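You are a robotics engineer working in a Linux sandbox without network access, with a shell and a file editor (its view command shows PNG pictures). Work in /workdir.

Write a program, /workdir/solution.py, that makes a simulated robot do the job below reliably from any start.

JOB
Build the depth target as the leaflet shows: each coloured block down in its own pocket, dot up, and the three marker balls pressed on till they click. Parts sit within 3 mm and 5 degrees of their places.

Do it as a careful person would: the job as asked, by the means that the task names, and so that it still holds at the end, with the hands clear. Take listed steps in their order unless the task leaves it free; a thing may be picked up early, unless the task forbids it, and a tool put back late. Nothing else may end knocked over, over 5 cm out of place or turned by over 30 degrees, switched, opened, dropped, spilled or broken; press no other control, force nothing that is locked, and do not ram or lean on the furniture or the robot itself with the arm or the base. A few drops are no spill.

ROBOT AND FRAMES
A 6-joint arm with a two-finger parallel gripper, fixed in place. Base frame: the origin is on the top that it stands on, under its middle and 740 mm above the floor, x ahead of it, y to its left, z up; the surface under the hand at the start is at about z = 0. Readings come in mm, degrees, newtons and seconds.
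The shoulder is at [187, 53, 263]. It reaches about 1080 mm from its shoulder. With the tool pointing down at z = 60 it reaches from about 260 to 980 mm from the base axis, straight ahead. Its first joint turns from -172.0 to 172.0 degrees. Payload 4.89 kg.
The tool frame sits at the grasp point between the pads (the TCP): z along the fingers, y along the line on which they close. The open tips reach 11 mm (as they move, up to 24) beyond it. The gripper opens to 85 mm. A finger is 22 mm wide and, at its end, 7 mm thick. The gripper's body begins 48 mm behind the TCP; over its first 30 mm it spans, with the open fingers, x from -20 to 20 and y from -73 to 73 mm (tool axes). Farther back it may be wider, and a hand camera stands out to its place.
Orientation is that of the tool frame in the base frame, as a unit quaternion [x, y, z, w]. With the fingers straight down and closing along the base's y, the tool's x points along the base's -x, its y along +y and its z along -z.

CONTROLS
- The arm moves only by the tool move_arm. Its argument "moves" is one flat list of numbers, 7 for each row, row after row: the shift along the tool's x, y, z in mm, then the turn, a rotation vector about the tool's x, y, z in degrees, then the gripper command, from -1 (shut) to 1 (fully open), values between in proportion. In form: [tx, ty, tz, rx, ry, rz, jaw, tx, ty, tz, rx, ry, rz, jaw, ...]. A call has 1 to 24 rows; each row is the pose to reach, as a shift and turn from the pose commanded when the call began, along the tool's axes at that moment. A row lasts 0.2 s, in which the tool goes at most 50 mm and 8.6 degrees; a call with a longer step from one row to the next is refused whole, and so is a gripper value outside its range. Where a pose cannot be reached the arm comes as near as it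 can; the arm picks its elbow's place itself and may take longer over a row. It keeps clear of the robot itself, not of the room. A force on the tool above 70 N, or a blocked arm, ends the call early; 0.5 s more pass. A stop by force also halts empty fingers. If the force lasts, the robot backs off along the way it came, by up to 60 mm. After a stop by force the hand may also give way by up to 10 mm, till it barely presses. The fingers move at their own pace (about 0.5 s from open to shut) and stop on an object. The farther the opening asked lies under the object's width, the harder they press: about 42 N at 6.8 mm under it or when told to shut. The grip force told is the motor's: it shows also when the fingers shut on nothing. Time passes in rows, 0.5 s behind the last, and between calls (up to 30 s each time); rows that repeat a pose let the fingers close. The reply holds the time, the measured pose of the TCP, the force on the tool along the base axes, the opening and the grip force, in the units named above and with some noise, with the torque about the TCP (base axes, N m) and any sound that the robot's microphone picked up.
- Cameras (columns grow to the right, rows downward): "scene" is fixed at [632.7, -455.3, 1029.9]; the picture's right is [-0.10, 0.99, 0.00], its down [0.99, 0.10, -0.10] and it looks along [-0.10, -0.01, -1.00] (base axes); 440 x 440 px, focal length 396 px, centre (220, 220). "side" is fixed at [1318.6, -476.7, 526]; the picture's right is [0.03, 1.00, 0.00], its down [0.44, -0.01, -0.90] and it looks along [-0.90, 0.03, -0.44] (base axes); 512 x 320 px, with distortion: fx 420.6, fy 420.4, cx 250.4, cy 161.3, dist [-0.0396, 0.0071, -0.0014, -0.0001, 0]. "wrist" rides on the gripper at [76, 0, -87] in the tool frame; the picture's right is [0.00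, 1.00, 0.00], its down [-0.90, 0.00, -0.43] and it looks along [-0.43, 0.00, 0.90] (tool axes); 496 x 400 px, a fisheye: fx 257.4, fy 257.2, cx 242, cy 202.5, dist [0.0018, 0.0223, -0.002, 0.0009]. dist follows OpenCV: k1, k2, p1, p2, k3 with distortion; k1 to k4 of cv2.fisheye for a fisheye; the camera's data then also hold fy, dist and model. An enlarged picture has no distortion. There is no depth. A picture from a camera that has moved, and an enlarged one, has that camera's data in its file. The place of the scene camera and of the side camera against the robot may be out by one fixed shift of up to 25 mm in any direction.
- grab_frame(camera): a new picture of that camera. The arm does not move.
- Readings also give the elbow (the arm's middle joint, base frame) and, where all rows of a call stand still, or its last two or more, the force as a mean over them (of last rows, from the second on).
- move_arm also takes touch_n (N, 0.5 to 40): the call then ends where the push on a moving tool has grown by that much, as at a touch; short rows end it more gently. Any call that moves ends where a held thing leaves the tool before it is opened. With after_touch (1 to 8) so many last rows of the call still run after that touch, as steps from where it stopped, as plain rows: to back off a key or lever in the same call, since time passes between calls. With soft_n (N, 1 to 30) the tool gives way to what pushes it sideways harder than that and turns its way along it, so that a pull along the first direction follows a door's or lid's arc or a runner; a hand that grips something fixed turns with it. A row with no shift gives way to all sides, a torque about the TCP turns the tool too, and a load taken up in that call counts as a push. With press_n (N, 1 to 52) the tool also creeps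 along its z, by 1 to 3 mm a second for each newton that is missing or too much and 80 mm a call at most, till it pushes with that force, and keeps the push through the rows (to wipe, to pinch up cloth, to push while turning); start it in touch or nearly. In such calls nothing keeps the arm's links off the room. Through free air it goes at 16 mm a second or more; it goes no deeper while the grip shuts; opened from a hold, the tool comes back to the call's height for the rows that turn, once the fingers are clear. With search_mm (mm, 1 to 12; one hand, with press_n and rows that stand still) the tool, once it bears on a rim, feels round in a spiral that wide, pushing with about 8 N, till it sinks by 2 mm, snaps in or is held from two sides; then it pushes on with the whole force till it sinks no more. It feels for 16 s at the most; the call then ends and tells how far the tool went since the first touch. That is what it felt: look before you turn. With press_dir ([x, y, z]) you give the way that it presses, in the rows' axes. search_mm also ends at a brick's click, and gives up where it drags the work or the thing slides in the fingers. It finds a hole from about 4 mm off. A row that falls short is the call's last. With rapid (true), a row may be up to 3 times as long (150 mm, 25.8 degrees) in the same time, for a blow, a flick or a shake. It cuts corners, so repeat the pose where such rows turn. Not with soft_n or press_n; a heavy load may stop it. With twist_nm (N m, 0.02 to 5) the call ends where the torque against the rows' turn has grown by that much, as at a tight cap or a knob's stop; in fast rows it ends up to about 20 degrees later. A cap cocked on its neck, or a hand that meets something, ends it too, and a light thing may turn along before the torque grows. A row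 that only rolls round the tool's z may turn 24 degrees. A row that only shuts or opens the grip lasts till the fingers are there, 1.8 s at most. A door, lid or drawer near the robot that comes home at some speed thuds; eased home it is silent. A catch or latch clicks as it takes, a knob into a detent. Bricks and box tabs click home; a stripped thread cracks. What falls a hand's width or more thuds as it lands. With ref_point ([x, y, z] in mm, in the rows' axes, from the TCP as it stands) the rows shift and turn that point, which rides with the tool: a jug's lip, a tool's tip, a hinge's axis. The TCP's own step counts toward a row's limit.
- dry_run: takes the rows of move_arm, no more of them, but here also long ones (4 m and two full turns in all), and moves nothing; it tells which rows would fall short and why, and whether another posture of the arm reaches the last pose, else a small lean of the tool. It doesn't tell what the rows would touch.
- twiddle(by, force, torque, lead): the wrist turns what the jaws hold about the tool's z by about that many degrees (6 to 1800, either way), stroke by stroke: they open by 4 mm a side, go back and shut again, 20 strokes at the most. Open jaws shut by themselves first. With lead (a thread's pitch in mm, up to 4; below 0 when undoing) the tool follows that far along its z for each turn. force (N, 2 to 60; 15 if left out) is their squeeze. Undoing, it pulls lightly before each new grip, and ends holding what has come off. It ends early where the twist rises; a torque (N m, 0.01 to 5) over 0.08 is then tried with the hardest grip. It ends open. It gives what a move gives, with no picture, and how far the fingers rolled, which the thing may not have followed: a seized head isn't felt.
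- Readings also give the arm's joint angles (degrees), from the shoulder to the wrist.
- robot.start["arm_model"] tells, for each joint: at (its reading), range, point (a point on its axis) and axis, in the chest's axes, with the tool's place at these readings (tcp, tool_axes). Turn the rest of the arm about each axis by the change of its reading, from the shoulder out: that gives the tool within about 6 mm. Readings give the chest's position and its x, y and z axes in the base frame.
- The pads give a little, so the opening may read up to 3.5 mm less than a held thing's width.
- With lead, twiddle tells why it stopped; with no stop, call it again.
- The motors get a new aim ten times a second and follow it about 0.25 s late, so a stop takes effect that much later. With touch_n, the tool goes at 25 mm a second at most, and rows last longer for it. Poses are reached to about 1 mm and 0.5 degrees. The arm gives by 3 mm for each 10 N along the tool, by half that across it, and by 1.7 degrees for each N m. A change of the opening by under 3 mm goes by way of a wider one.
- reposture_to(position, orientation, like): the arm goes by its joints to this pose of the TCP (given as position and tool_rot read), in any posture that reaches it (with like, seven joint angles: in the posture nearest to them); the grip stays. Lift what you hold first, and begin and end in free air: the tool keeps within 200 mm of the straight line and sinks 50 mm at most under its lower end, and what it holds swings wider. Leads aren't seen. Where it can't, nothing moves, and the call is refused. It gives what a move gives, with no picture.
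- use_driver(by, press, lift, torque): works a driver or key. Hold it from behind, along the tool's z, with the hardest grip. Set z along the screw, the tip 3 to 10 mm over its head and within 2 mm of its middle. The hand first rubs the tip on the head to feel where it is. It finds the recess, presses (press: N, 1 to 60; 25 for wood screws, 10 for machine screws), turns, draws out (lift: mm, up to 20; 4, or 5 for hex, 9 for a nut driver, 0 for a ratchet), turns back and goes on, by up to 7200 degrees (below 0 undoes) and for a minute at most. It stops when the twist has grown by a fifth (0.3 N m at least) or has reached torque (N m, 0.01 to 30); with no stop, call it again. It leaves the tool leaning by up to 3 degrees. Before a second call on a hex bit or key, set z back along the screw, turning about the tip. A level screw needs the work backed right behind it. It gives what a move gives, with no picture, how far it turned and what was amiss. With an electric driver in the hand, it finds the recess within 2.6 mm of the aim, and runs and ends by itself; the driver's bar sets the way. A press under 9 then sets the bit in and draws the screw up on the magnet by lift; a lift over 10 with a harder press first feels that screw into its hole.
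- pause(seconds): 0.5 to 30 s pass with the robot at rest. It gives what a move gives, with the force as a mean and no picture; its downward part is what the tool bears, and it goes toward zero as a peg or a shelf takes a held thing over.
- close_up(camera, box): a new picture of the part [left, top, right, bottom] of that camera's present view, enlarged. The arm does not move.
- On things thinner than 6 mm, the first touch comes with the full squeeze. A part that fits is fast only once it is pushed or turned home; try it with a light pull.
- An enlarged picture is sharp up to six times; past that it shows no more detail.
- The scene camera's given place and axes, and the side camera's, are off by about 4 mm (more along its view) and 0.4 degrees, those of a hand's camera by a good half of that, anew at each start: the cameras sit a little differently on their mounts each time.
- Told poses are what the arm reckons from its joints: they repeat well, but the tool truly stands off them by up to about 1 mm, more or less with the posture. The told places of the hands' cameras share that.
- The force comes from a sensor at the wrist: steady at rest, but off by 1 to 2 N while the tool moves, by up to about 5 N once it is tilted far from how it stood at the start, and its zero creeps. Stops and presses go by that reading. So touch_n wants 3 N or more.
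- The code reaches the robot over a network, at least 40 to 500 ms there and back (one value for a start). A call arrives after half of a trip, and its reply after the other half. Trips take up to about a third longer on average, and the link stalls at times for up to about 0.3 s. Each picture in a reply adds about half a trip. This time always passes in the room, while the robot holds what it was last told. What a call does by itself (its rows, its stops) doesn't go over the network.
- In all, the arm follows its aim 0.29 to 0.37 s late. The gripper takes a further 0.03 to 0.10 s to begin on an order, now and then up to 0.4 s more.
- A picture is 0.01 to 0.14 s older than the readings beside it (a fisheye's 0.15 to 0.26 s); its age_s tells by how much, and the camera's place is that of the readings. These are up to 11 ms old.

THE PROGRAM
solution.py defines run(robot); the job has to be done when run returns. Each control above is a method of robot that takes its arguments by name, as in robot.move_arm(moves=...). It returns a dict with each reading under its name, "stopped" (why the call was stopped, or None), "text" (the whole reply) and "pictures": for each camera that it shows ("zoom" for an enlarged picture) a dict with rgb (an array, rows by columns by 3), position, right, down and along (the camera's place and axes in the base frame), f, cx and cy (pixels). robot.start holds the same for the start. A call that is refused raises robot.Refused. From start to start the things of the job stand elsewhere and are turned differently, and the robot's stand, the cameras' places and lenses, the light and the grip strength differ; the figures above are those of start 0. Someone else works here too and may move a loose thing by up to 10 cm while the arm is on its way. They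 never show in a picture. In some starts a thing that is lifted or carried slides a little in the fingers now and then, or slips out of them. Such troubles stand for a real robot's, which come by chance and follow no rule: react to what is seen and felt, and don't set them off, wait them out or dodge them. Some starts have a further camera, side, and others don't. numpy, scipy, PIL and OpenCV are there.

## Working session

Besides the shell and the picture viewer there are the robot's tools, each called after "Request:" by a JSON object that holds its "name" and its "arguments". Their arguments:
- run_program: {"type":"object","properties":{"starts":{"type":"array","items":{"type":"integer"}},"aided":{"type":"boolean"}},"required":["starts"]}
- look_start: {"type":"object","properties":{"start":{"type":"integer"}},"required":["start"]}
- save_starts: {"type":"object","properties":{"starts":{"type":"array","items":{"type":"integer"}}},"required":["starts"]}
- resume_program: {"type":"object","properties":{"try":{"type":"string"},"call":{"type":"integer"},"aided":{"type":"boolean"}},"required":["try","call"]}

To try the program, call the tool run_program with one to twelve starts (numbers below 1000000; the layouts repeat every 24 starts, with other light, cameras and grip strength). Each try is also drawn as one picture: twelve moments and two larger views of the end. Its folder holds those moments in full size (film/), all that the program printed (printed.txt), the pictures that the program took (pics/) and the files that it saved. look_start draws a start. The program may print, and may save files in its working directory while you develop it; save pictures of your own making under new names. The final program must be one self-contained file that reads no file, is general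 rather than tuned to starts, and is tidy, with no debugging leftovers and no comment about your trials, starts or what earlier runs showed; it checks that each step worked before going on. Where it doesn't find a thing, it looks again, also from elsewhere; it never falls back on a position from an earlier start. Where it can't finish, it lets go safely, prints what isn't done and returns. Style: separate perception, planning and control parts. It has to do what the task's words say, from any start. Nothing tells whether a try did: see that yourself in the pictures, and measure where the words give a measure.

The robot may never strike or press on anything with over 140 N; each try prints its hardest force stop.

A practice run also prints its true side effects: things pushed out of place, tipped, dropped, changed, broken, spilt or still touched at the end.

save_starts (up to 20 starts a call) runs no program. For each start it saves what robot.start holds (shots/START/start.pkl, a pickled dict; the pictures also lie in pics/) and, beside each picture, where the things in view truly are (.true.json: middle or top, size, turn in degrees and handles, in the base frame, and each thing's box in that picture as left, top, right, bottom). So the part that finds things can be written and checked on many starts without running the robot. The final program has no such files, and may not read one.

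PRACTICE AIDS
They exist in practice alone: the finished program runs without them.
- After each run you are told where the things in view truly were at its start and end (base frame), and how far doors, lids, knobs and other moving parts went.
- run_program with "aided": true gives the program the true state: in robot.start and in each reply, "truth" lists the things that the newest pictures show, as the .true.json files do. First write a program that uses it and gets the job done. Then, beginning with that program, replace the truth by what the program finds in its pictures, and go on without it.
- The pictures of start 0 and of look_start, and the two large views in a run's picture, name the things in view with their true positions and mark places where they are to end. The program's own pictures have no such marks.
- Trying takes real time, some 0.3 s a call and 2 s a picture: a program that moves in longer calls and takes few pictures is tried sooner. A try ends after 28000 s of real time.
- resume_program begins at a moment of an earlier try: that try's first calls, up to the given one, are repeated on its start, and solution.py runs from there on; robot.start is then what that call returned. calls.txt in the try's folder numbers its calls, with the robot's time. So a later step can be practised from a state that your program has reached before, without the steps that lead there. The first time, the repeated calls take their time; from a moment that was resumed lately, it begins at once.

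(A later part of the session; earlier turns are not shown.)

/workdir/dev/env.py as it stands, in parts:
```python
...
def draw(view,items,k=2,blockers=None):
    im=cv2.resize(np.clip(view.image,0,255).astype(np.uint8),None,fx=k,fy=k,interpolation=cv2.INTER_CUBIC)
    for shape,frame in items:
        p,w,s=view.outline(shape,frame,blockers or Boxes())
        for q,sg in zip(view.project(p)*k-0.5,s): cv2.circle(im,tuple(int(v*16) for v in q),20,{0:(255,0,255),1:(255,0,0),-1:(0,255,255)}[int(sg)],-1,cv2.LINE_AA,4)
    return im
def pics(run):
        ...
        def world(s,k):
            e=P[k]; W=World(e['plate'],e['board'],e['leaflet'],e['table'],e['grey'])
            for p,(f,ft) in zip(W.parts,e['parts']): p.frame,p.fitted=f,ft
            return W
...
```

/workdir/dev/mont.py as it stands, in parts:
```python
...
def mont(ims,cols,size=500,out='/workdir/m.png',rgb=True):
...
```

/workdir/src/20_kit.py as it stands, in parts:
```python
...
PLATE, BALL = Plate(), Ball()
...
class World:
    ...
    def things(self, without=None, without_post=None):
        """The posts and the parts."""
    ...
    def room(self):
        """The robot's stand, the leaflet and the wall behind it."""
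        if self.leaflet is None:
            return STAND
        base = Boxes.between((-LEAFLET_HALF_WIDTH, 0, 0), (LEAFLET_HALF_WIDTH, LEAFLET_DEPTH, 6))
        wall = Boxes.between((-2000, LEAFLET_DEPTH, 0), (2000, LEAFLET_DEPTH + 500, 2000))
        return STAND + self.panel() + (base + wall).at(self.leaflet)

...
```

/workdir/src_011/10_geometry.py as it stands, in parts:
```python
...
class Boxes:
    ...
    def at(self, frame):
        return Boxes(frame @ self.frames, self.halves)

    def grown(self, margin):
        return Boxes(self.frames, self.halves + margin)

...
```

Request:
{"name": "run_program", "arguments": {"starts": [3,5,8,9,11,12,15,16,18,20,21,22]}}

```text
start 3: the program ran to its end; ended at 675 s after 342 calls; force stops 0; side effects: none; picture: runs/012_start3/film.png
truly, at the start (base frame, mm): target plate middle [670.0, -85.0, 45.0], turned 180.0 degrees; white block middle [965.0, 9.0, 43.0], turned 64.0 degrees; red block middle [613.0, -244.0, 27.0], turned -26.0 degrees; blue block middle [697.0, -229.0, 30.0], turned -85.0 degrees; yellow block middle [1024.0, -44.0, 16.0], turned 128.0 degrees; green block middle [432.0, -121.0, 28.0], turned -69.0 degrees; purple block middle [854.0, -249.0, 12.0], turned 26.0 degrees; orange block middle [998.0, -170.0, 21.0], turned 120.0 degrees; teal block middle [328.0, -178.0, 15.0], turned 69.0 degrees; marker ball middle [517.0, -54.0, 24.0], turned 77.0 degrees; marker ball middle [847.0, -157.0, 24.0], turned -164.0 degrees; marker ball middle [592.0, 111.0, 24.0], turned -106.0 degrees; target kit board middle [670.0, -45.0, 5.0], turned -180.0 degrees; leaflet middle [680.0, -393.0, 133.0], turned 177.0 degrees
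truly, at the end (base frame, mm): target plate middle [670.0, -85.0, 45.0], turned -180.0 degrees; white block middle [760.0, -115.0, 51.0], turned -180.0 degrees; red block middle [700.0, -115.0, 45.0], turned 90.0 degrees; blue block middle [640.0, -115.0, 48.0], turned -90.0 degrees; yellow block middle [580.0, -115.0, 42.0], turned 0.0 degrees; green block middle [760.0, -55.0, 36.0], turned -90.0 degrees; purple block middle [700.0, -55.0, 30.0], turned -180.0 degrees; orange block middle [640.0, -55.0, 39.0], turned 0.0 degrees; teal block middle [580.0, -55.0, 33.0], turned 90.0 degrees; marker ball middle [780.0, -168.0, 86.0], turned 85.0 degrees; marker ball middle [560.0, -168.0, 71.0], turned -178.0 degrees; marker ball middle [610.0, -2.0, 56.0], turned -119.0 degrees; target kit board middle [670.0, -45.0, 5.0], turned -180.0 degrees; leaflet middle [680.0, -393.0, 133.0], turned 177.0 degrees
All parts are fitted.

start 5: the program ran to its end; ended at 738 s after 404 calls; force stops 0; side effects: none; picture: runs/012_start5/film.png
truly, at the start (base frame, mm): target plate middle [719.0, -85.0, 45.0], turned -180.0 degrees; white block middle [1008.0, -53.0, 43.0], turned -25.0 degrees; red block middle [734.0, 55.0, 37.0], turned 88.0 degrees; blue block middle [508.0, 60.0, 40.0], turned 58.0 degrees; yellow block middle [797.0, -245.0, 24.0], turned -58.0 degrees; green block middle [374.0, -131.0, 16.0], turned -37.0 degrees; purple block middle [944.0, 20.0, 22.0], turned -1.0 degrees; orange block middle [998.0, 34.0, 31.0], turned 140.0 degrees; teal block middle [654.0, -239.0, 15.0], turned -89.0 degrees; marker ball middle [890.0, -198.0, 24.0], turned 57.0 degrees; marker ball middle [394.0, 61.0, 14.0], turned 117.0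 degrees; marker ball middle [924.0, 76.0, 24.0], turned 95.0 degrees; target kit board middle [719.0, -45.0, 5.0], turned -180.0 degrees
truly, at the end (base frame, mm): target plate middle [719.0, -85.0, 45.0], turned 180.0 degrees; white block middle [809.0, -115.0, 51.0], turned -179.0 degrees; red block middle [749.0, -115.0, 45.0], turned 90.0 degrees; blue block middle [689.0, -115.0, 48.0], turned -90.0 degrees; yellow block middle [629.0, -115.0, 42.0], turned 0.0 degrees; green block middle [809.0, -55.0, 36.0], turned -90.0 degrees; purple block middle [749.0, -54.0, 30.0], turned -180.0 degrees; orange block middle [689.0, -54.0, 39.0], turned 0.0 degrees; teal block middle [629.0, -55.0, 33.0], turned 90.0 degrees; marker ball middle [609.0, -168.0, 71.0], turned 39.0 degrees; marker ball middle [829.0, -168.0, 86.0], turned 108.0 degrees; marker ball middle [659.0, -2.0, 56.0], turned 95.0 degrees; target kit board middle [719.0, -45.0, 5.0], turned -180.0 degrees; leaflet middle [785.0, -394.0, 133.0], turned 178.0 degrees
The blue block: it slipped out of the fingers.
All parts are fitted.

start 8: the program ran to its end; ended at 596 s after 337 calls; force stops 0; side effects: none; picture: runs/012_start8/film.png
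truly, at the start (base frame, mm): target plate middle [570.0, 165.0, 45.0], turned -180.0 degrees; white block middle [810.0, 255.0, 43.0], turned 112.0 degrees; red block middle [310.0, 309.0, 37.0], turned 123.0 degrees; blue block middle [600.0, 3.0, 30.0], turned -4.0 degrees; yellow block middle [929.0, 293.0, 16.0], turned 130.0 degrees; green block middle [452.0, 329.0, 28.0], turned -8.0 degrees; purple block middle [912.0, 85.0, 12.0], turned -166.0 degrees; orange block middle [707.0, 15.0, 21.0], turned 172.0 degrees; teal block middle [363.0, 180.0, 25.0], turned 49.0 degrees; marker ball middle [756.0, 319.0, 24.0], turned 5.0 degrees; marker ball middle [728.0, 139.0, 24.0], turned -125.0 degrees; marker ball middle [729.0, 362.0, 24.0], turned -52.0 degrees; leaflet middle [520.0, -136.0, 133.0], turned 178.0 degrees; target kit board middle [570.0, 205.0, 5.0], turned -180.0 degrees
truly, at the end (base frame, mm): target plate middle [570.0, 165.0, 45.0], turned 180.0 degrees; white block middle [660.0, 135.0, 51.0], turned -180.0 degrees; red block middle [600.0, 135.0, 45.0], turned 90.0 degrees; blue block middle [540.0, 135.0, 48.0], turned -90.0 degrees; yellow block middle [480.0, 135.0, 42.0], turned 0.0 degrees; green block middle [660.0, 195.0, 36.0], turned -89.0 degrees; purple block middle [600.0, 195.0, 30.0], turned 180.0 degrees; orange block middle [540.0, 195.0, 39.0], turned 0.0 degrees; teal block middle [480.0, 195.0, 33.0], turned 90.0 degrees; marker ball middle [460.0, 82.0, 71.0], turned -13.0 degrees; marker ball middle [510.0, 248.0, 56.0], turned -112.0 degrees; marker ball middle [680.0, 82.0, 86.0], turned -86.0 degrees; target kit board middle [570.0, 205.0, 5.0], turned -180.0 degrees; leaflet middle [520.0, -136.0,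 133.0], turned 178.0 degrees
All parts are fitted.

start 9: the program ran to its end; ended at 667 s after 385 calls; force stops 0; side effects: none; picture: runs/012_start9/film.png
truly, at the start (base frame, mm): target plate middle [367.0, -545.0, 45.0], turned -57.0 degrees; white block middle [535.0, -773.0, 43.0], turned -139.0 degrees; red block middle [365.0, -289.0, 37.0], turned -112.0 degrees; blue block middle [203.0, -406.0, 40.0], turned 41.0 degrees; yellow block middle [594.0, -660.0, 34.0], turned 175.0 degrees; green block middle [305.0, -239.0, 28.0], turned -98.0 degrees; purple block middle [668.0, -643.0, 22.0], turned 88.0 degrees; orange block middle [538.0, -892.0, 15.0], turned -145.0 degrees; teal block middle [118.0, -502.0, 15.0], turned 167.0 degrees; marker ball middle [574.0, -462.0, 14.0], turned -2.0 degrees; marker ball middle [236.0, -367.0, 24.0], turned 14.0 degrees; marker ball middle [514.0, -403.0, 14.0], turned 155.0 degrees
truly, at the end (base frame, mm): target plate middle [366.0, -545.0, 45.0], turned -57.0 degrees; white block middle [342.0, -453.0, 51.0], turned -57.0 degrees; red block middle [375.0, -504.0, 45.0], turned -147.0 degrees; blue block middle [408.0, -554.0, 48.0], turned 34.0 degrees; yellow block middle [441.0, -604.0, 42.0], turned 123.0 degrees; green block middle [292.0, -486.0, 36.0], turned 34.0 degrees; purple block middle [325.0, -537.0, 30.0], turned -57.0 degrees; orange block middle [358.0, -587.0, 39.0], turned 123.0 degrees; teal block middle [391.0, -637.0, 33.0], turned -147.0 degrees; marker ball middle [496.0, -592.0, 71.0], turned -19.0 degrees; marker ball middle [330.0, -641.0, 56.0], turned 27.0 degrees; marker ball middle [376.0, -408.0, 86.0], turned 136.0 degrees; target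 kit board middle [399.0, -532.0, 5.0], turned 134.0 degrees
The green block: it slipped out of the fingers.
The orange block: it slipped out of the fingers.
All parts are fitted.

start 11: the program ran to its end; ended at 732 s after 395 calls; force stops 0; side effects: none; picture: runs/012_start11/film.png
truly, at the start (base frame, mm): target plate middle [523.0, -428.0, 45.0], turned 132.0 degrees; white block middle [375.0, -566.0, 33.0], turned -180.0 degrees; red block middle [349.0, -347.0, 37.0], turned -95.0 degrees; blue block middle [267.0, -367.0, 40.0], turned 163.0 degrees; yellow block middle [532.0, -710.0, 24.0], turned 69.0 degrees; green block middle [235.0, -438.0, 18.0], turned -14.0 degrees; purple block middle [653.0, -667.0, 22.0], turned -142.0 degrees; orange block middle [652.0, -296.0, 16.0], turned 73.0 degrees; teal block middle [330.0, -462.0, 25.0], turned -5.0 degrees; marker ball middle [667.0, -758.0, 24.0], turned -160.0 degrees; marker ball middle [402.0, -187.0, 24.0], turned 30.0 degrees; marker ball middle [612.0, -285.0, 14.0], turned -12.0 degrees; leaflet middle [334.0, -737.0, 133.0], turned 136.0 degrees
truly, at the end (base frame, mm): target plate middle [523.0, -428.0, 45.0], turned 132.0 degrees; white block middle [561.0, -515.0, 51.0], turned 132.0 degrees; red block middle [521.0, -470.0, 45.0], turned 42.0 degrees; blue block middle [481.0, -426.0, 48.0], turned -138.0 degrees; yellow block middle [441.0, -381.0, 42.0], turned -48.0 degrees; green block middle [606.0, -476.0, 36.0], turned -138.0 degrees; purple block middle [566.0, -431.0, 30.0], turned 131.0 degrees; orange block middle [526.0, -386.0, 39.0], turned -49.0 degrees; teal block middle [486.0, -342.0, 33.0], turned 42.0 degrees; marker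 ball middle [388.0, -401.0, 71.0], turned 101.0 degrees; marker ball middle [546.0, -328.0, 56.0], turned 21.0 degrees; marker ball middle [534.0, -566.0, 86.0], turned -33.0 degrees; target kit board middle [548.0, -470.0, 5.0], turned 135.0 degrees; leaflet middle [334.0, -737.0, 133.0], turned 136.0 degrees
The ball for the middle post: the plate keeps moving.
All parts are fitted.

start 12: the program ran to its end; ended at 688 s after 377 calls; force stops 0; side effects: none; picture: runs/012_start12/film.png
truly, at the start (base frame, mm): target plate middle [449.0, -498.0, 45.0], turned 135.0 degrees; white block middle [719.0, -706.0, 33.0], turned -116.0 degrees; red block middle [340.0, -626.0, 27.0], turned -82.0 degrees; blue block middle [225.0, -535.0, 15.0], turned 122.0 degrees; yellow block middle [654.0, -792.0, 24.0], turned 29.0 degrees; green block middle [211.0, -464.0, 18.0], turned 131.0 degrees; purple block middle [595.0, -648.0, 22.0], turned -35.0 degrees; orange block middle [497.0, -698.0, 31.0], turned 101.0 degrees; teal block middle [304.0, -177.0, 15.0], turned -40.0 degrees; marker ball middle [454.0, -732.0, 14.0], turned 168.0 degrees; marker ball middle [707.0, -488.0, 24.0], turned -125.0 degrees; marker ball middle [511.0, -382.0, 24.0], turned 86.0 degrees; target kit board middle [477.0, -470.0, 5.0], turned 135.0 degrees
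truly, at the end (base frame, mm): target plate middle [449.0, -498.0, 45.0], turned 135.0 degrees; white block middle [491.0, -583.0, 51.0], turned 135.0 degrees; red block middle [449.0, -540.0, 45.0], turned 45.0 degrees; blue block middle [407.0, -499.0, 48.0], turned -135.0 degrees; yellow block middle [364.0, -456.0, 42.0], turned -45.0 degrees; green block middle [534.0, -541.0, 36.0], turned -135.0 degrees; purple block middle [492.0, -499.0, 30.0], turned 135.0 degrees; orange block middle [450.0, -456.0, 39.0], turned -45.0 degrees; teal block middle [407.0, -413.0, 33.0], turned 45.0 degrees; marker ball middle [468.0, -635.0, 86.0], turned 176.0 degrees; marker ball middle [313.0, -479.0, 71.0], turned -162.0 degrees; marker ball middle [465.0, -397.0, 56.0], turned 84.0 degrees; target kit board middle [477.0, -470.0, 5.0], turned 135.0 degrees; leaflet middle [248.0, -750.0, 133.0], turned 136.0 degrees
The teal block: it slipped out of the fingers.
All parts are fitted.

start 15: the program ran to its end; ended at 605 s after 328 calls; force stops 0; side effects: none; picture: runs/012_start15/film.png
truly, at the start (base frame, mm): target plate middle [769.0, -134.0, 45.0], turned -180.0 degrees; white block middle [924.0, -297.0, 33.0], turned 51.0 degrees; red block middle [561.0, 46.0, 37.0], turned -1.0 degrees; blue block middle [447.0, -301.0, 15.0], turned 145.0 degrees; yellow block middle [1025.0, -153.0, 34.0], turned 149.0 degrees; green block middle [500.0, -87.0, 28.0], turned 148.0 degrees; purple block middle [947.0, -3.0, 22.0], turned 165.0 degrees; orange block middle [1003.0, -283.0, 21.0], turned -141.0 degrees; teal block middle [682.0, -275.0, 15.0], turned 111.0 degrees; marker ball middle [931.0, -56.0, 24.0], turned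 -162.0 degrees; marker ball middle [968.0, -184.0, 24.0], turned -80.0 degrees; marker ball middle [547.0, -147.0, 24.0], turned -72.0 degrees; target kit board middle [769.0, -94.0, 5.0], turned -180.0 degrees; leaflet middle [685.0, -438.0, 133.0], turned -179.0 degrees
truly, at the end (base frame, mm): target plate middle [769.0, -134.0, 45.0], turned -180.0 degrees; white block middle [858.0, -164.0, 51.0], turned -179.0 degrees; red block middle [799.0, -164.0, 45.0], turned 90.0 degrees; blue block middle [739.0, -164.0, 48.0], turned -90.0 degrees; yellow block middle [679.0, -164.0, 42.0], turned 0.0 degrees; green block middle [858.0, -104.0, 36.0], turned -90.0 degrees; purple block middle [799.0, -104.0, 30.0], turned 180.0 degrees; orange block middle [739.0, -104.0, 39.0], turned -1.0 degrees; teal block middle [679.0, -104.0, 33.0], turned 90.0 degrees; marker ball middle [709.0, -51.0, 56.0], turned -168.0 degrees; marker ball middle [879.0, -217.0, 86.0], turned -32.0 degrees; marker ball middle [659.0, -217.0, 71.0], turned -69.0 degrees; target kit board middle [769.0, -94.0, 5.0], turned -180.0 degrees; leaflet middle [685.0, -438.0, 133.0], turned -179.0 degrees
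All parts are fitted.

start 16: the program ran to its end; ended at 599 s after 321 calls; force stops 0; side effects: none; picture: runs/012_start16/film.png
truly, at the start (base frame, mm): target plate middle [452.0, -494.0, 45.0], turned 134.0 degrees; white block middle [522.0, -763.0, 33.0], turned -32.0 degrees; red block middle [331.0, -384.0, 37.0], turned 175.0 degrees; blue block middle [214.0, -244.0, 30.0], turned -130.0 degrees; yellow block middle [512.0, -335.0, 34.0], turned 13.0 degrees; green block middle [191.0, -478.0, 18.0], turned -149.0 degrees; purple block middle [768.0, -633.0, 18.0], turned -148.0 degrees; orange block middle [670.0, -692.0, 31.0], turned -37.0 degrees; teal block middle [162.0, -384.0, 22.0], turned 107.0 degrees; marker ball middle [674.0, -523.0, 24.0], turned 74.0 degrees; marker ball middle [709.0, -475.0, 24.0], turned 0.0 degrees; marker ball middle [361.0, -296.0, 24.0], turned 5.0 degrees; target kit board middle [481.0, -466.0, 5.0], turned 134.0 degrees
truly, at the end (base frame, mm): target plate middle [452.0, -494.0, 45.0], turned 134.0 degrees; white block middle [493.0, -579.0, 51.0], turned 135.0 degrees; red block middle [451.0, -537.0, 45.0], turned 44.0 degrees; blue block middle [410.0, -493.0, 48.0], turned -136.0 degrees; yellow block middle [368.0, -450.0, 42.0], turned -46.0 degrees; green block middle [536.0, -537.0, 36.0], turned -136.0 degrees; purple block middle [495.0, -494.0, 30.0], turned 134.0 degrees; orange block middle [453.0, -452.0, 39.0], turned -46.0 degrees; teal block middle [411.0, -408.0, 33.0], turned 44.0 degrees; marker ball middle [316.0, -473.0, 71.0], turned 45.0 degrees; marker ball middle [469.0, -630.0, 86.0], turned -28.0 degrees; marker ball middle [470.0, -393.0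, 56.0], turned 7.0 degrees; target kit board middle [481.0, -466.0, 5.0], turned 134.0 degrees; leaflet middle [272.0, -770.0, 133.0], turned 135.0 degrees
All parts are fitted.

start 18: the program ran to its end; ended at 579 s after 294 calls; force stops 0; side effects: none; picture: runs/012_start18/film.png
truly, at the start (base frame, mm): target plate middle [670.0, -135.0, 45.0], turned -180.0 degrees; white block middle [915.0, -153.0, 43.0], turned -113.0 degrees; red block middle [368.0, 10.0, 37.0], turned -157.0 degrees; blue block middle [336.0, -235.0, 30.0], turned 167.0 degrees; yellow block middle [794.0, 32.0, 34.0], turned 14.0 degrees; green block middle [314.0, -91.0, 18.0], turned 114.0 degrees; purple block middle [778.0, -294.0, 12.0], turned 23.0 degrees; orange block middle [1026.0, -190.0, 21.0], turned 52.0 degrees; teal block middle [430.0, -99.0, 25.0], turned 18.0 degrees; marker ball middle [977.0, -150.0, 24.0], turned 91.0 degrees; marker ball middle [534.0, -277.0, 14.0], turned 177.0 degrees; marker ball middle [926.0, -96.0, 24.0], turned 88.0 degrees; leaflet middle [742.0, -452.0, 133.0], turned -180.0 degrees
truly, at the end (base frame, mm): target plate middle [670.0, -135.0, 45.0], turned -180.0 degrees; white block middle [760.0, -165.0, 51.0], turned 180.0 degrees; red block middle [700.0, -165.0, 45.0], turned 90.0 degrees; blue block middle [640.0, -165.0, 48.0], turned -90.0 degrees; yellow block middle [580.0, -165.0, 42.0], turned 0.0 degrees; green block middle [760.0, -104.0, 36.0], turned -90.0 degrees; purple block middle [700.0, -105.0, 30.0], turned -180.0 degrees; orange block middle [640.0, -105.0, 39.0], turned 0.0 degrees; teal block middle [580.0, -105.0, 33.0], turned 90.0 degrees; marker ball middle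 [780.0, -218.0, 86.0], turned 3.0 degrees; marker ball middle [610.0, -52.0, 56.0], turned -147.0 degrees; marker ball middle [560.0, -218.0, 71.0], turned 72.0 degrees; target kit board middle [670.0, -95.0, 5.0], turned -180.0 degrees; leaflet middle [742.0, -452.0, 133.0], turned -180.0 degrees
All parts are fitted.

start 20: the program ran to its end; ended at 738 s after 404 calls; force stops 0; side effects: none; picture: runs/012_start20/film.png
truly, at the start (base frame, mm): target plate middle [719.0, -135.0, 45.0], turned -180.0 degrees; white block middle [807.0, -318.0, 16.0], turned -11.0 degrees; red block middle [568.0, -301.0, 27.0], turned 35.0 degrees; blue block middle [354.0, -90.0, 16.0], turned -119.0 degrees; yellow block middle [649.0, -279.0, 24.0], turned 159.0 degrees; green block middle [487.0, -221.0, 28.0], turned 87.0 degrees; purple block middle [886.0, -135.0, 22.0], turned -18.0 degrees; orange block middle [1003.0, -243.0, 31.0], turned -77.0 degrees; teal block middle [397.0, -267.0, 20.0], turned 69.0 degrees; marker ball middle [907.0, 42.0, 24.0], turned 73.0 degrees; marker ball middle [557.0, -54.0, 24.0], turned -105.0 degrees; marker ball middle [869.0, 35.0, 24.0], turned 16.0 degrees; target kit board middle [719.0, -95.0, 5.0], turned -180.0 degrees
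truly, at the end (base frame, mm): target plate middle [719.0, -135.0, 45.0], turned -180.0 degrees; white block middle [809.0, -165.0, 51.0], turned 180.0 degrees; red block middle [749.0, -165.0, 45.0], turned 90.0 degrees; blue block middle [689.0, -165.0, 48.0], turned -90.0 degrees; yellow block middle [629.0, -165.0, 42.0], turned 0.0 degrees; green block middle [809.0, -105.0, 36.0], turned -90.0 degrees; purple block middle [748.0, -105.0, 30.0], turned -180.0 degrees; orange block middle [689.0, -105.0, 39.0], turned -1.0 degrees; teal block middle [629.0, -105.0, 33.0], turned 91.0 degrees; marker ball middle [659.0, -52.0, 56.0], turned 59.0 degrees; marker ball middle [609.0, -218.0, 71.0], turned -118.0 degrees; marker ball middle [829.0, -218.0, 86.0], turned 7.0 degrees; target kit board middle [719.0, -95.0, 5.0], turned 180.0 degrees; leaflet middle [821.0, -473.0, 133.0], turned 180.0 degrees
The purple block: it slipped out of the fingers.
All parts are fitted.

start 21: the program ran to its end; ended at 620 s after 347 calls; force stops 0; side effects: none; picture: runs/012_start21/film.png
truly, at the start (base frame, mm): target plate middle [687.0, -210.0, 45.0], turned 164.0 degrees; white block middle [1037.0, -287.0, 16.0], turned 52.0 degrees; red block middle [311.0, -136.0, 27.0], turned 101.0 degrees; blue block middle [396.0, -142.0, 40.0], turned -145.0 degrees; yellow block middle [919.0, -294.0, 24.0], turned -63.0 degrees; green block middle [541.0, 35.0, 28.0], turned 5.0 degrees; purple block middle [660.0, 30.0, 22.0], turned 87.0 degrees; orange block middle [831.0, -10.0, 31.0], turned -130.0 degrees; teal block middle [330.0, -249.0, 15.0], turned 122.0 degrees; marker ball middle [1015.0, -100.0, 14.0], turned -73.0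 degrees; marker ball middle [349.0, -16.0, 14.0], turned -39.0 degrees; marker ball middle [500.0, -297.0, 14.0], turned 106.0 degrees
truly, at the end (base frame, mm): target plate middle [687.0, -210.0, 45.0], turned 164.0 degrees; white block middle [765.0, -264.0, 51.0], turned 164.0 degrees; red block middle [708.0, -247.0, 45.0], turned 74.0 degrees; blue block middle [650.0, -231.0, 48.0], turned -106.0 degrees; yellow block middle [592.0, -213.0, 42.0], turned -16.0 degrees; green block middle [782.0, -207.0, 36.0], turned -106.0 degrees; purple block middle [724.0, -189.0, 30.0], turned 164.0 degrees; orange block middle [666.0, -173.0, 39.0], turned -16.0 degrees; teal block middle [609.0, -156.0, 33.0], turned 74.0 degrees; marker ball middle [558.0, -259.0, 71.0], turned -113.0 degrees; marker ball middle [769.0, -321.0, 86.0], turned 57.0 degrees; marker ball middle [653.0, -114.0, 56.0], turned 129.0 degrees; target kit board middle [670.0, -95.0, 5.0], turned -180.0 degrees; leaflet middle [602.0, -469.0, 133.0], turned -179.0 degrees
All parts are fitted.

start 22: the program ran to its end; ended at 893 s after 442 calls; force stops 0; side effects: none; picture: runs/012_start22/film.png
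truly, at the start (base frame, mm): target plate middle [501.0, -375.0, 45.0], turned -36.0 degrees; white block middle [717.0, -691.0, 16.0], turned -148.0 degrees; red block middle [433.0, -118.0, 37.0], turned 85.0 degrees; blue block middle [591.0, -199.0, 40.0], turned 125.0 degrees; yellow block middle [661.0, -537.0, 34.0], turned -65.0 degrees; green block middle [531.0, -154.0, 28.0], turned 129.0 degrees; purple block middle [579.0, -550.0, 22.0], turned 77.0 degrees; orange block middle [791.0, -390.0, 31.0], turned -58.0 degrees; teal block middle [478.0, -52.0, 25.0], turned 153.0 degrees; marker ball middle [781.0, -476.0, 24.0], turned -47.0 degrees; marker ball middle [394.0, -35.0, 14.0], turned 161.0 degrees; marker ball middle [340.0, -154.0, 24.0], turned 4.0 degrees
truly, at the end (base frame, mm): target plate middle [501.0, -375.0, 45.0], turned -36.0 degrees; white block middle [446.0, -298.0, 51.0], turned -36.0 degrees; red block middle [494.0, -333.0, 45.0], turned -126.0 degrees; blue block middle [543.0, -369.0, 48.0], turned 54.0 degrees; yellow block middle [592.0, -403.0, 42.0], turned 144.0 degrees; green block middle [411.0, -346.0, 36.0], turned 54.0 degrees; purple block middle [459.0, -381.0, 30.0], turned -37.0 degrees; orange block middle [508.0, -416.0, 39.0], turned 144.0 degrees; teal block middle [556.0, -453.0, 33.0], turned -126.0 degrees; marker ball middle [639.0, -373.0, 71.0], turned -49.0 degrees; marker ball middle [461.0, -243.0, 86.0], turned 142.0 degrees; marker ball middle [501.0, -477.0, 56.0], turned 82.0 degrees; target kit board middle [549.0, -328.0, 5.0], turned 135.0 degrees; leaflet middle [241.0, -508.0, 133.0], turned 144.0 degrees
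The red block: it slipped out of the fingers.
The white block: it slipped out of the fingers.
The yellow block: it slipped out of the fingers.
The blue block: it slipped out of the fingers.
All parts are fitted.
```

```bash
cd /workdir && python dev/summ.py 012 | cut -c1-520; grep -h -B2 "TROUBLE it slipped" runs/012_*/log.txt | grep -v "^--" | grep "#" | grep "w [0-9]\.[0-9] " | cut -c1-170
```

```text
012_start11 insp 14 calibr 0.99 fit_sh 0.92 fit_he 0.80 refit_ 0.52 fit_shB 0.79 fit_heB 0.86 searches 1.00 review 0.92 reviewB 0.83 h 0.0..6.4 snaps 3
    506 find_plate_again | 517 find_plate_again | 528 find_plate_again | 539 find_plate_again | 549 ball middle: fit TROUBLE the plate keeps moving
012_start12 insp 17 calibr 0.95 fit_sh 0.76 fit_he 0.68 refit_ 0.84 searches 1.00 fit_shB 0.88 fit_heB 0.76 review 0.83 reviewB 0.72 h 0.3..8.8 snaps 3
    453 teal heard thud | 455 teal: fit TROUBLE it slipped out of the fingers | 459 find teal block
012_start15 insp 14 calibr 0.97 fit_sh 0.88 fit_he 0.72 refit_ 0.89 fit_shB 0.83 fit_heB 0.86 review 0.88 reviewB 0.79 h 0.2..0.9 snaps 3
012_start16 insp 13 calibr 0.98 fit_sh 0.89 fit_he 0.71 refit_ 0.91 fit_shB 0.82 fit_heB 0.89 searches 1.00 review 0.89 reviewB 0.77 h -0.2..5.8 snaps 3
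012_start18 insp 11 calibr 0.99 fit_sh 0.88 fit_he 0.81 refit_ 0.96 fit_shB 0.91 fit_heB 0.81 review 0.89 reviewB 0.81 h -0.5..0.5 snaps 3
012_start20 insp 17 calibr 0.97 fit_sh 0.08 fit_he 0.72 refit_ 0.82 searches 1.00 fit_shB 0.88 fit_heB 0.84 review 0.90 reviewB 0.90 h 0.2..8.4 snaps 3
    181 find white block | 421 purple: fit TROUBLE it slipped out of the fingers | 425 find purple block
012_start21 insp 14 calibr 0.98 fit_sh 0.06 fit_he 0.76 refit_ 0.84 searches 2.00 fit_shB 0.85 fit_heB 0.88 review 0.86 reviewB 0.90 h -1.4..8.8 snaps 3
    366 find green block
012_start22 insp 19 calibr 0.99 fit_sh 0.90 fit_he 0.74 refit_ 0.95 fit_shB 0.70 fit_heB 0.91 searches 1.00 review 0.89 reviewB 0.72 h 0.2..6.0 snaps 3
    175 red: fit TROUBLE it slipped out of the fingers | 179 find red block | 272 white: fit TROUBLE it slipped out of the fingers | 276 find white block | 366 yellow: fit TROUBLE it slipped out of the fingers | 370 find yellow block | 463 blue: fit TROUBLE it slipped out of the fingers | 467 find blue block
012_start3 insp 14 calibr 0.91 fit_sh 0.20 fit_he 0.74 refit_ 0.79 fit_shB 0.84 fit_heB 0.84 review 0.89 reviewB 0.80 h -0.2..0.9 snaps 3
    302 find blue block
012_start5 insp 17 calibr 0.96 fit_sh 0.02 fit_he 0.81 refit_ 0.87 searches 1.00 fit_shB 0.85 fit_heB 0.86 review 0.87 reviewB 0.78 h 0.4..8.8 snaps 3
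    246 find blue block | 271 blue heard thud | 273 blue: fit TROUBLE it slipped out of the fingers | 277 find blue block
012_start8 insp 13 calibr 0.97 fit_sh 0.89 fit_he 0.75 refit_ 0.86 searches 3.00 fit_shB 0.78 fit_heB 0.72 review 0.88 reviewB 0.77 h 0.4..8.8 snaps 3
012_start9 insp 17 calibr 0.98 fit_sh 0.82 fit_he 0.80 refit_ 0.94 fit_shB 0.90 fit_heB 0.86 searches 1.00 review 0.87 reviewB 0.47 h 0.4..7.7 snaps 3
    331 green heard thud | 333 green: fit TROUBLE it slipped out of the fingers | 337 find green block | 463 orange heard thud | 465 orange: fit TROUBLE it slipped out of the fingers | 469 find orange block | 653 locate ball for the tall post
    * #258 t507 rows20  [362.9, -309.6, 149.3] F [0.6, -0.7, -0.7] w 0.0 29.6 stopped in row 13: the held thing left the tool; the command {'heard': 'thud'}
    * #244 t485 rows24  [871.9, -136.4, 148.7] F [0.1, -0.8, 0.4] w 0.0 27.7 stopped in row 8: the held thing left the tool; the commande 
    * #83 t208 rows24  [494.3, -332.3, 152.1] F [0.3, 0.0, -0.2] w 0.0 20.2 stopped in row 24: the held thing left the tool; the command 
    * #141 t322 rows24  [674.4, -262.5, 142.2] F [0.5, -1.4, 1.2] w 0.0 22.0 stopped in row 8: the held thing left the tool; the commande 
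    * #199 t437 rows24  [592.6, -402.1, 148.3] F [-0.5, 0.0, 0.4] w 0.0 20.1 stopped in row 24: the held thing left the tool; the command 
    * #260 t560 rows17  [585.3, -215.9, 156.6] F [-0.2, -0.1, -0.2] w 0.0 19.3 stopped in row 7: the held thing left the tool; the commande 
    * #147 t304 rows21  [690.9, -115.9, 154.8] F [-0.18, -0.62, 0.04] w 0.0 20.5 stopped in row 21: the held thing left the tool; the command {'heard': 'thud'}
    * #181 t341 rows24  [300.3, -336.2, 153.1] F [-0.2, -0.3, 0.4] w 0.0 35.3 stopped in row 13: the held thing left the tool; the command {'heard': 'thud'}
    * #263 t481 rows24  [600.9, -545.0, 144.0] F [-0.2, -1.0, 3.1] w 0.0 35.2 stopped in row 19: the held thing left the tool; the command {'heard': 'thud'}
```

```bash
cd /workdir && for r in 12:459 20:425 22:179 22:276 22:370 22:467 5:277 9:337 9:469; do s=${r%:*}; n=${r#*:}; sed -n "$((n+1)),$((n+22))p" runs/012_start$s/log.txt | grep -E "candidates|recognise|plan.grasp" | sed -E 's/\(v[0-9 v]*\)//; s/ +/ /g; s/[0-9.]*s$//' | cut -c1-110 | sed -n '1,2p;$p' | tr '\n' '|'; echo; done; sed -n 498,520p runs/012_start11/log.txt | cut -c1-200
```

```text
 candidates teal [ 363. -309.7 25. ] -> ([ 329. -231.7 22. ]) | recognise teal [ 329. -231.7 22. ] -> Fit(0.78 [328.2 -228.2 24.6 yaw-20.2 lean0.4]) | plan.grasp -> (Grasp(w32 slant0.0 hold0.74 at [ 4. 0. 21.6]) 46.00) |
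 candidates purple [ 874. -132.5 25. ] -> ([ 882. -134.5 22. ]) | recognise purple [ 882. -134.5 22. ] -> Fit(0.91 [886.4 -135.1 20.4 yaw-17.6 lean0.5]) | plan.grasp -> (Grasp(w32 slant0.0 hold0.41 at [-4. 0. 25.6]) 46.00) |
 candidates red [ 494.3 -332.6 25. ] -> ([ 483.8 -291.2 40.1]) | recognise red [ 494.7 -332.4 45. ] -> Fit(0.00 [506.3 -341.4 27.7 yaw-125.9 lean104.3]) | plan.grasp -> (Grasp(w32 slant0.0 hold0.99 at [ 0. 0. 18.6]) 46.00) |
 candidates white [ 674.6 -274.6 25. ] -> ([ 676.6 -278.6 18. ] [ 670.6 -274.6 38. ] [ 822.6 -396.6 38. ] [ 57| recognise white [ 676.6 -278.6 18. ] -> Fit(0.89 [675.4 -276.4 26.9 yaw0.3 lean94.1]) | plan.grasp -> (Grasp(w32 slant50.0 hold0.99 at [ 0. 0. 18.6]) 46.00) |
 candidates yellow [ 592.6 -402.4 25. ] -> ([ 576.2 -392.5 39.6] [ 573. -390.1 74.6] [ 569.7 -387.8 99.6]) | recognise yellow [ 592.2 -402.8 41.5] -> Fit(0.87 [574.5 -391.6 46.2 yaw-125.8 lean89.3]) | plan.grasp -> (Grasp(w32 slant50.0 hold0.99 at [ 0. 0. 18.6]) 46.00) |
 candidates blue [ 586.3 -215.9 25. ] -> ([ 582.3 -191.9 22. ]) | recognise blue [ 582.3 -191.9 22. ] -> Fit(0.97 [582.1 -189.0 40.0 yaw124.7 lean0.2]) | plan.grasp -> (Grasp(w32 slant0.0 hold0.99 at [ 0. 0. 18.6]) 46.00) |
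 candidates blue [ 690.6 -116.6 25. ] -> ([634.5 -77. 39. ] [634.5 -77. 74. ] [636.5 -79. 99. ] [592.6 -70.6 2| recognise blue [ 689.6 -115.9 47.2] -> Fit(0.00 [687.5 -99.0 26.0 yaw64.2 lean85.2]) | plan.grasp -> (Grasp(w60 slant90.0 hold0.99 at [0. 0. 8.1]) 74.00) |
 candidates green [ 299.7 -336.1 25. ] -> ([ 299.7 -274.1 22. ]) | recognise green [ 299.7 -274.1 22. ] -> Fit(0.96 [303.4 -275.7 28.6 yaw-77.7 lean0.1]) | plan.grasp -> (Grasp(w32 slant0.0 hold0.91 at [ 0. 0. 19.6]) 46.00) |
 candidates orange [ 597.4 -556.6 25. ] -> ([ 643.4 -614.6 22. ]) | recognise orange [ 643.4 -614.6 22. ] -> Fit(0.84 [640.4 -611.9 26.3 yaw111.8 lean88.5]) | plan.grasp -> (Grasp(w32 slant60.0 hold1.00 at [ 0. 0. 15.6]) 46.00) |
    * #293 t548 rows7 {'touch_n': 5} [668.3, -750.7, 47.8] F [-0.3, -0.2, 0.2] w 33.1 0.1  
    * #294 t549 rows4 {'touch_n': 4} [668.0, -752.5, 40.1] F [-0.1, -0.8, 0.6] w 33.1 0.0  
    . #295 t551 rows2  [667.9, -752.5, 40.0] F [-0.07, -0.69, 0.75] w 18.7 39.9  
    . #296 t552 rows4  [667.9, -752.5, 70.1] F [-0.5, -0.4, -0.5] w 18.7 39.9  
    fit_held grey [667.9 -752.5 70.1 yaw-96.7 lean160.2] [0.2 -0.1 13.3 yaw61.7 lean160.0] (v114) -> Fit(0.97 [667.5 -757.0 58.2 yaw-156.8 lean0.3]) 0.2s
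  _carry_to_seat ball for the middle post
    . #298 t558 rows24  [394.4, -401.3, 140.4] F [0.28, 0.05, 0.6] w 18.7 40.4  
    . #299 t559 rows1  [393.7, -400.7, 140.3] F [0.8, -0.1, 0.8] w 18.7 39.6  
    refit_plate [524.4 -426.7 27.6 yaw131.5 lean0.1] (v115) -> Fit(0.54 [523.5 -427.5 27.8 yaw131.5 lean0.1]) 0.0s
    find_plate_again 
      _plate_views (0 120 240)
        . #301 t565 rows24  [523.6, -426.7, 231.5] F [-0.61, -0.15, 0.13] w 18.7 39.8  
        . #303 t570 rows20  [524.8, -427.3, 233.8] F [-0.4, 0.02, -0.32] w 18.7 39.7  
        . #305 t575 rows20  [525.3, -425.4, 232.7] F [-0.77, -0.08, 0.34] w 18.7 39.8  
        => (v116 v117 v118)
      find_plate (v116 v117 v118) [ 524.4 -426.7   27.6] -> Fit(0.87 [523.4 -427.5 28.2 yaw131.4 lean0.1]) 1.0s
      refit_plate [523.4 -427.5 28.2 yaw131.4 lean0.1] (v116 v117 v118) -> Fit(0.98 [523.4 -427.4 28.0 yaw131.4 lean0.1]) 0.1s
    fit_held grey [525.3 -425.4 232.7 yaw-119.8 lean178.0] [0.3 -0.0 12.7 yaw61.7 lean160.0] (v119) -> Fit(0.94 [525.3 -425.2 219.5 yaw178.2 lean21.9]) 0.2s
    . #308 t580 rows17  [392.5, -403.1, 141.1] F [0.7, -0.18, 1.01] w 18.7 39.6  
    refit_plate [523.4 -427.4 28.0 yaw131.4 lean0.1] (v120) -> Fit(0.58 [523.0 -427.8 28.1 yaw131.4 lean0.1]) 0.0s
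    find_plate_again 
      _plate_views (0 120 240)
        . #310 t586 rows24  [521.7, -426.9, 233.2] F [-0.72, 0.08, -0.24] w 18.7 40.1  
```

```bash
cd /workdir && cat > /tmp/v.py <<'EOF'
exec(open('dev/env.py').read())
ims=[]
P=pics('012_start11'); W=P.world(120); v=P[120]
bl=W.things(W.parts[9]).grown(2)+W.room()+PLATE.slab.grown(-1).at(W.plate)
ims.append(draw(v,[(PLATE,W.plate)],2,bl))
P=pics('012_start9')
for k in (len(P)-5,len(P)-4,len(P)-3):
    W=P.world(len(P)-1); p=W.parts[8]; bl=W.things(p).grown(2)+W.room()+PLATE.slab.grown(-1).at(W.plate)
    ims.append(draw(P[k],[(BALL,W.plate@p.seat)],2,bl))
mont(ims,2,620)
EOF
python /tmp/v.py; grep -A3 "review_fit grey" runs/012_start9/log.txt | cut -c1-200 | head -8; sed -n 179,200p runs/012_start22/log.txt | cut -c1-200 | grep -v " #"
```

```text
  review_fit grey [376.2 -407.5 89.9 yaw-57.0 lean0.3] (v144 v145 v146) (3 2 1.50 1) (3 3 3 2 2) -> Fit(0.64 [375.8 -407.4 90.4 yaw-57.0 lean0.3]) 0.0s
  locate ball for the tall post
    inspect ball for the tall post [ 375.8 -407.4   90.4]
      . #380 t661 rows8  [401.0, -429.8, 225.5] F [0.77, 0.82, -0.11] w 25.9 0.1  
      review_fit grey [375.8 -407.4 90.4 yaw-7.3 lean154.2] (v147) (2.50 2 1.50 1 1) -> Fit(0.56 [375.9 -404.6 85.7 yaw-4.2 lean149.1]) 0.0s
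      review_fit grey [375.8 -407.4 90.4 yaw0.2 lean14.8] (v147) (2.50 2 1.50 1 1) -> Fit(0.77 [375.9 -404.5 85.7 yaw0.2 lean14.8]) 0.0s
      review_fit grey [375.8 -407.4 90.4 yaw3.2 lean30.7] (v147) (2.50 2 1.50 1 1) -> Fit(0.73 [375.9 -404.4 85.4 yaw3.0 lean31.5]) 0.0s
      review_fit grey [375.8 -407.4 90.4 yaw-1.5 lean37.5] (v147) (2.50 2 1.50 1 1) -> Fit(0.76 [375.9 -404.3 85.3 yaw-1.5 lean37.5]) 0.0s
  find red block
    _try_places red block (v38 v39) [ 494.3 -332.6   25. ] ([ 494.7 -332.4   45. ])
      candidates red (v38 v39) [ 494.3 -332.6   25. ] -> ([ 483.8 -291.2   40.1]) 0.1s
      recognise red [ 494.7 -332.4   45. ] (v38 v39) -> Fit(0.00 [506.3 -341.4 27.7 yaw-125.9 lean104.3]) 0.8s
      recognise red [ 483.8 -291.2   40.1] (v38 v39) -> Fit(0.93 [483.0 -295.4 54.9 yaw-152.4 lean0.1]) 0.7s
      inspect red block [ 483.  -295.4   54.9]
        recognise red [ 483.  -295.4   54.9] (v40) -> Fit(0.97 [483.6 -295.5 55.6 yaw-152.0 lean0.1]) 0.6s
        recognise red [ 483.6 -295.5   55.6] (v40 v41) -> Fit(0.97 [483.5 -295.2 54.9 yaw-152.1 lean0.1]) 0.9s
        => True
      => True
fit red block
  _pick red block
    plan.grasp  -> (Grasp(w32 slant0.0 hold0.99 at [ 0.   0.  18.6]) 46.00) 0.1s
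    confirm red block
      fit_shape red [483.5 -295.2 54.9 yaw-152.1 lean0.1] (v42) (2 1.50 1 1) (1 1 0.30 1 1) -> Fit(0.92 [483.4 -295.6 55.1 yaw-152.1 lean0.2]) 0.0s
      => True
```

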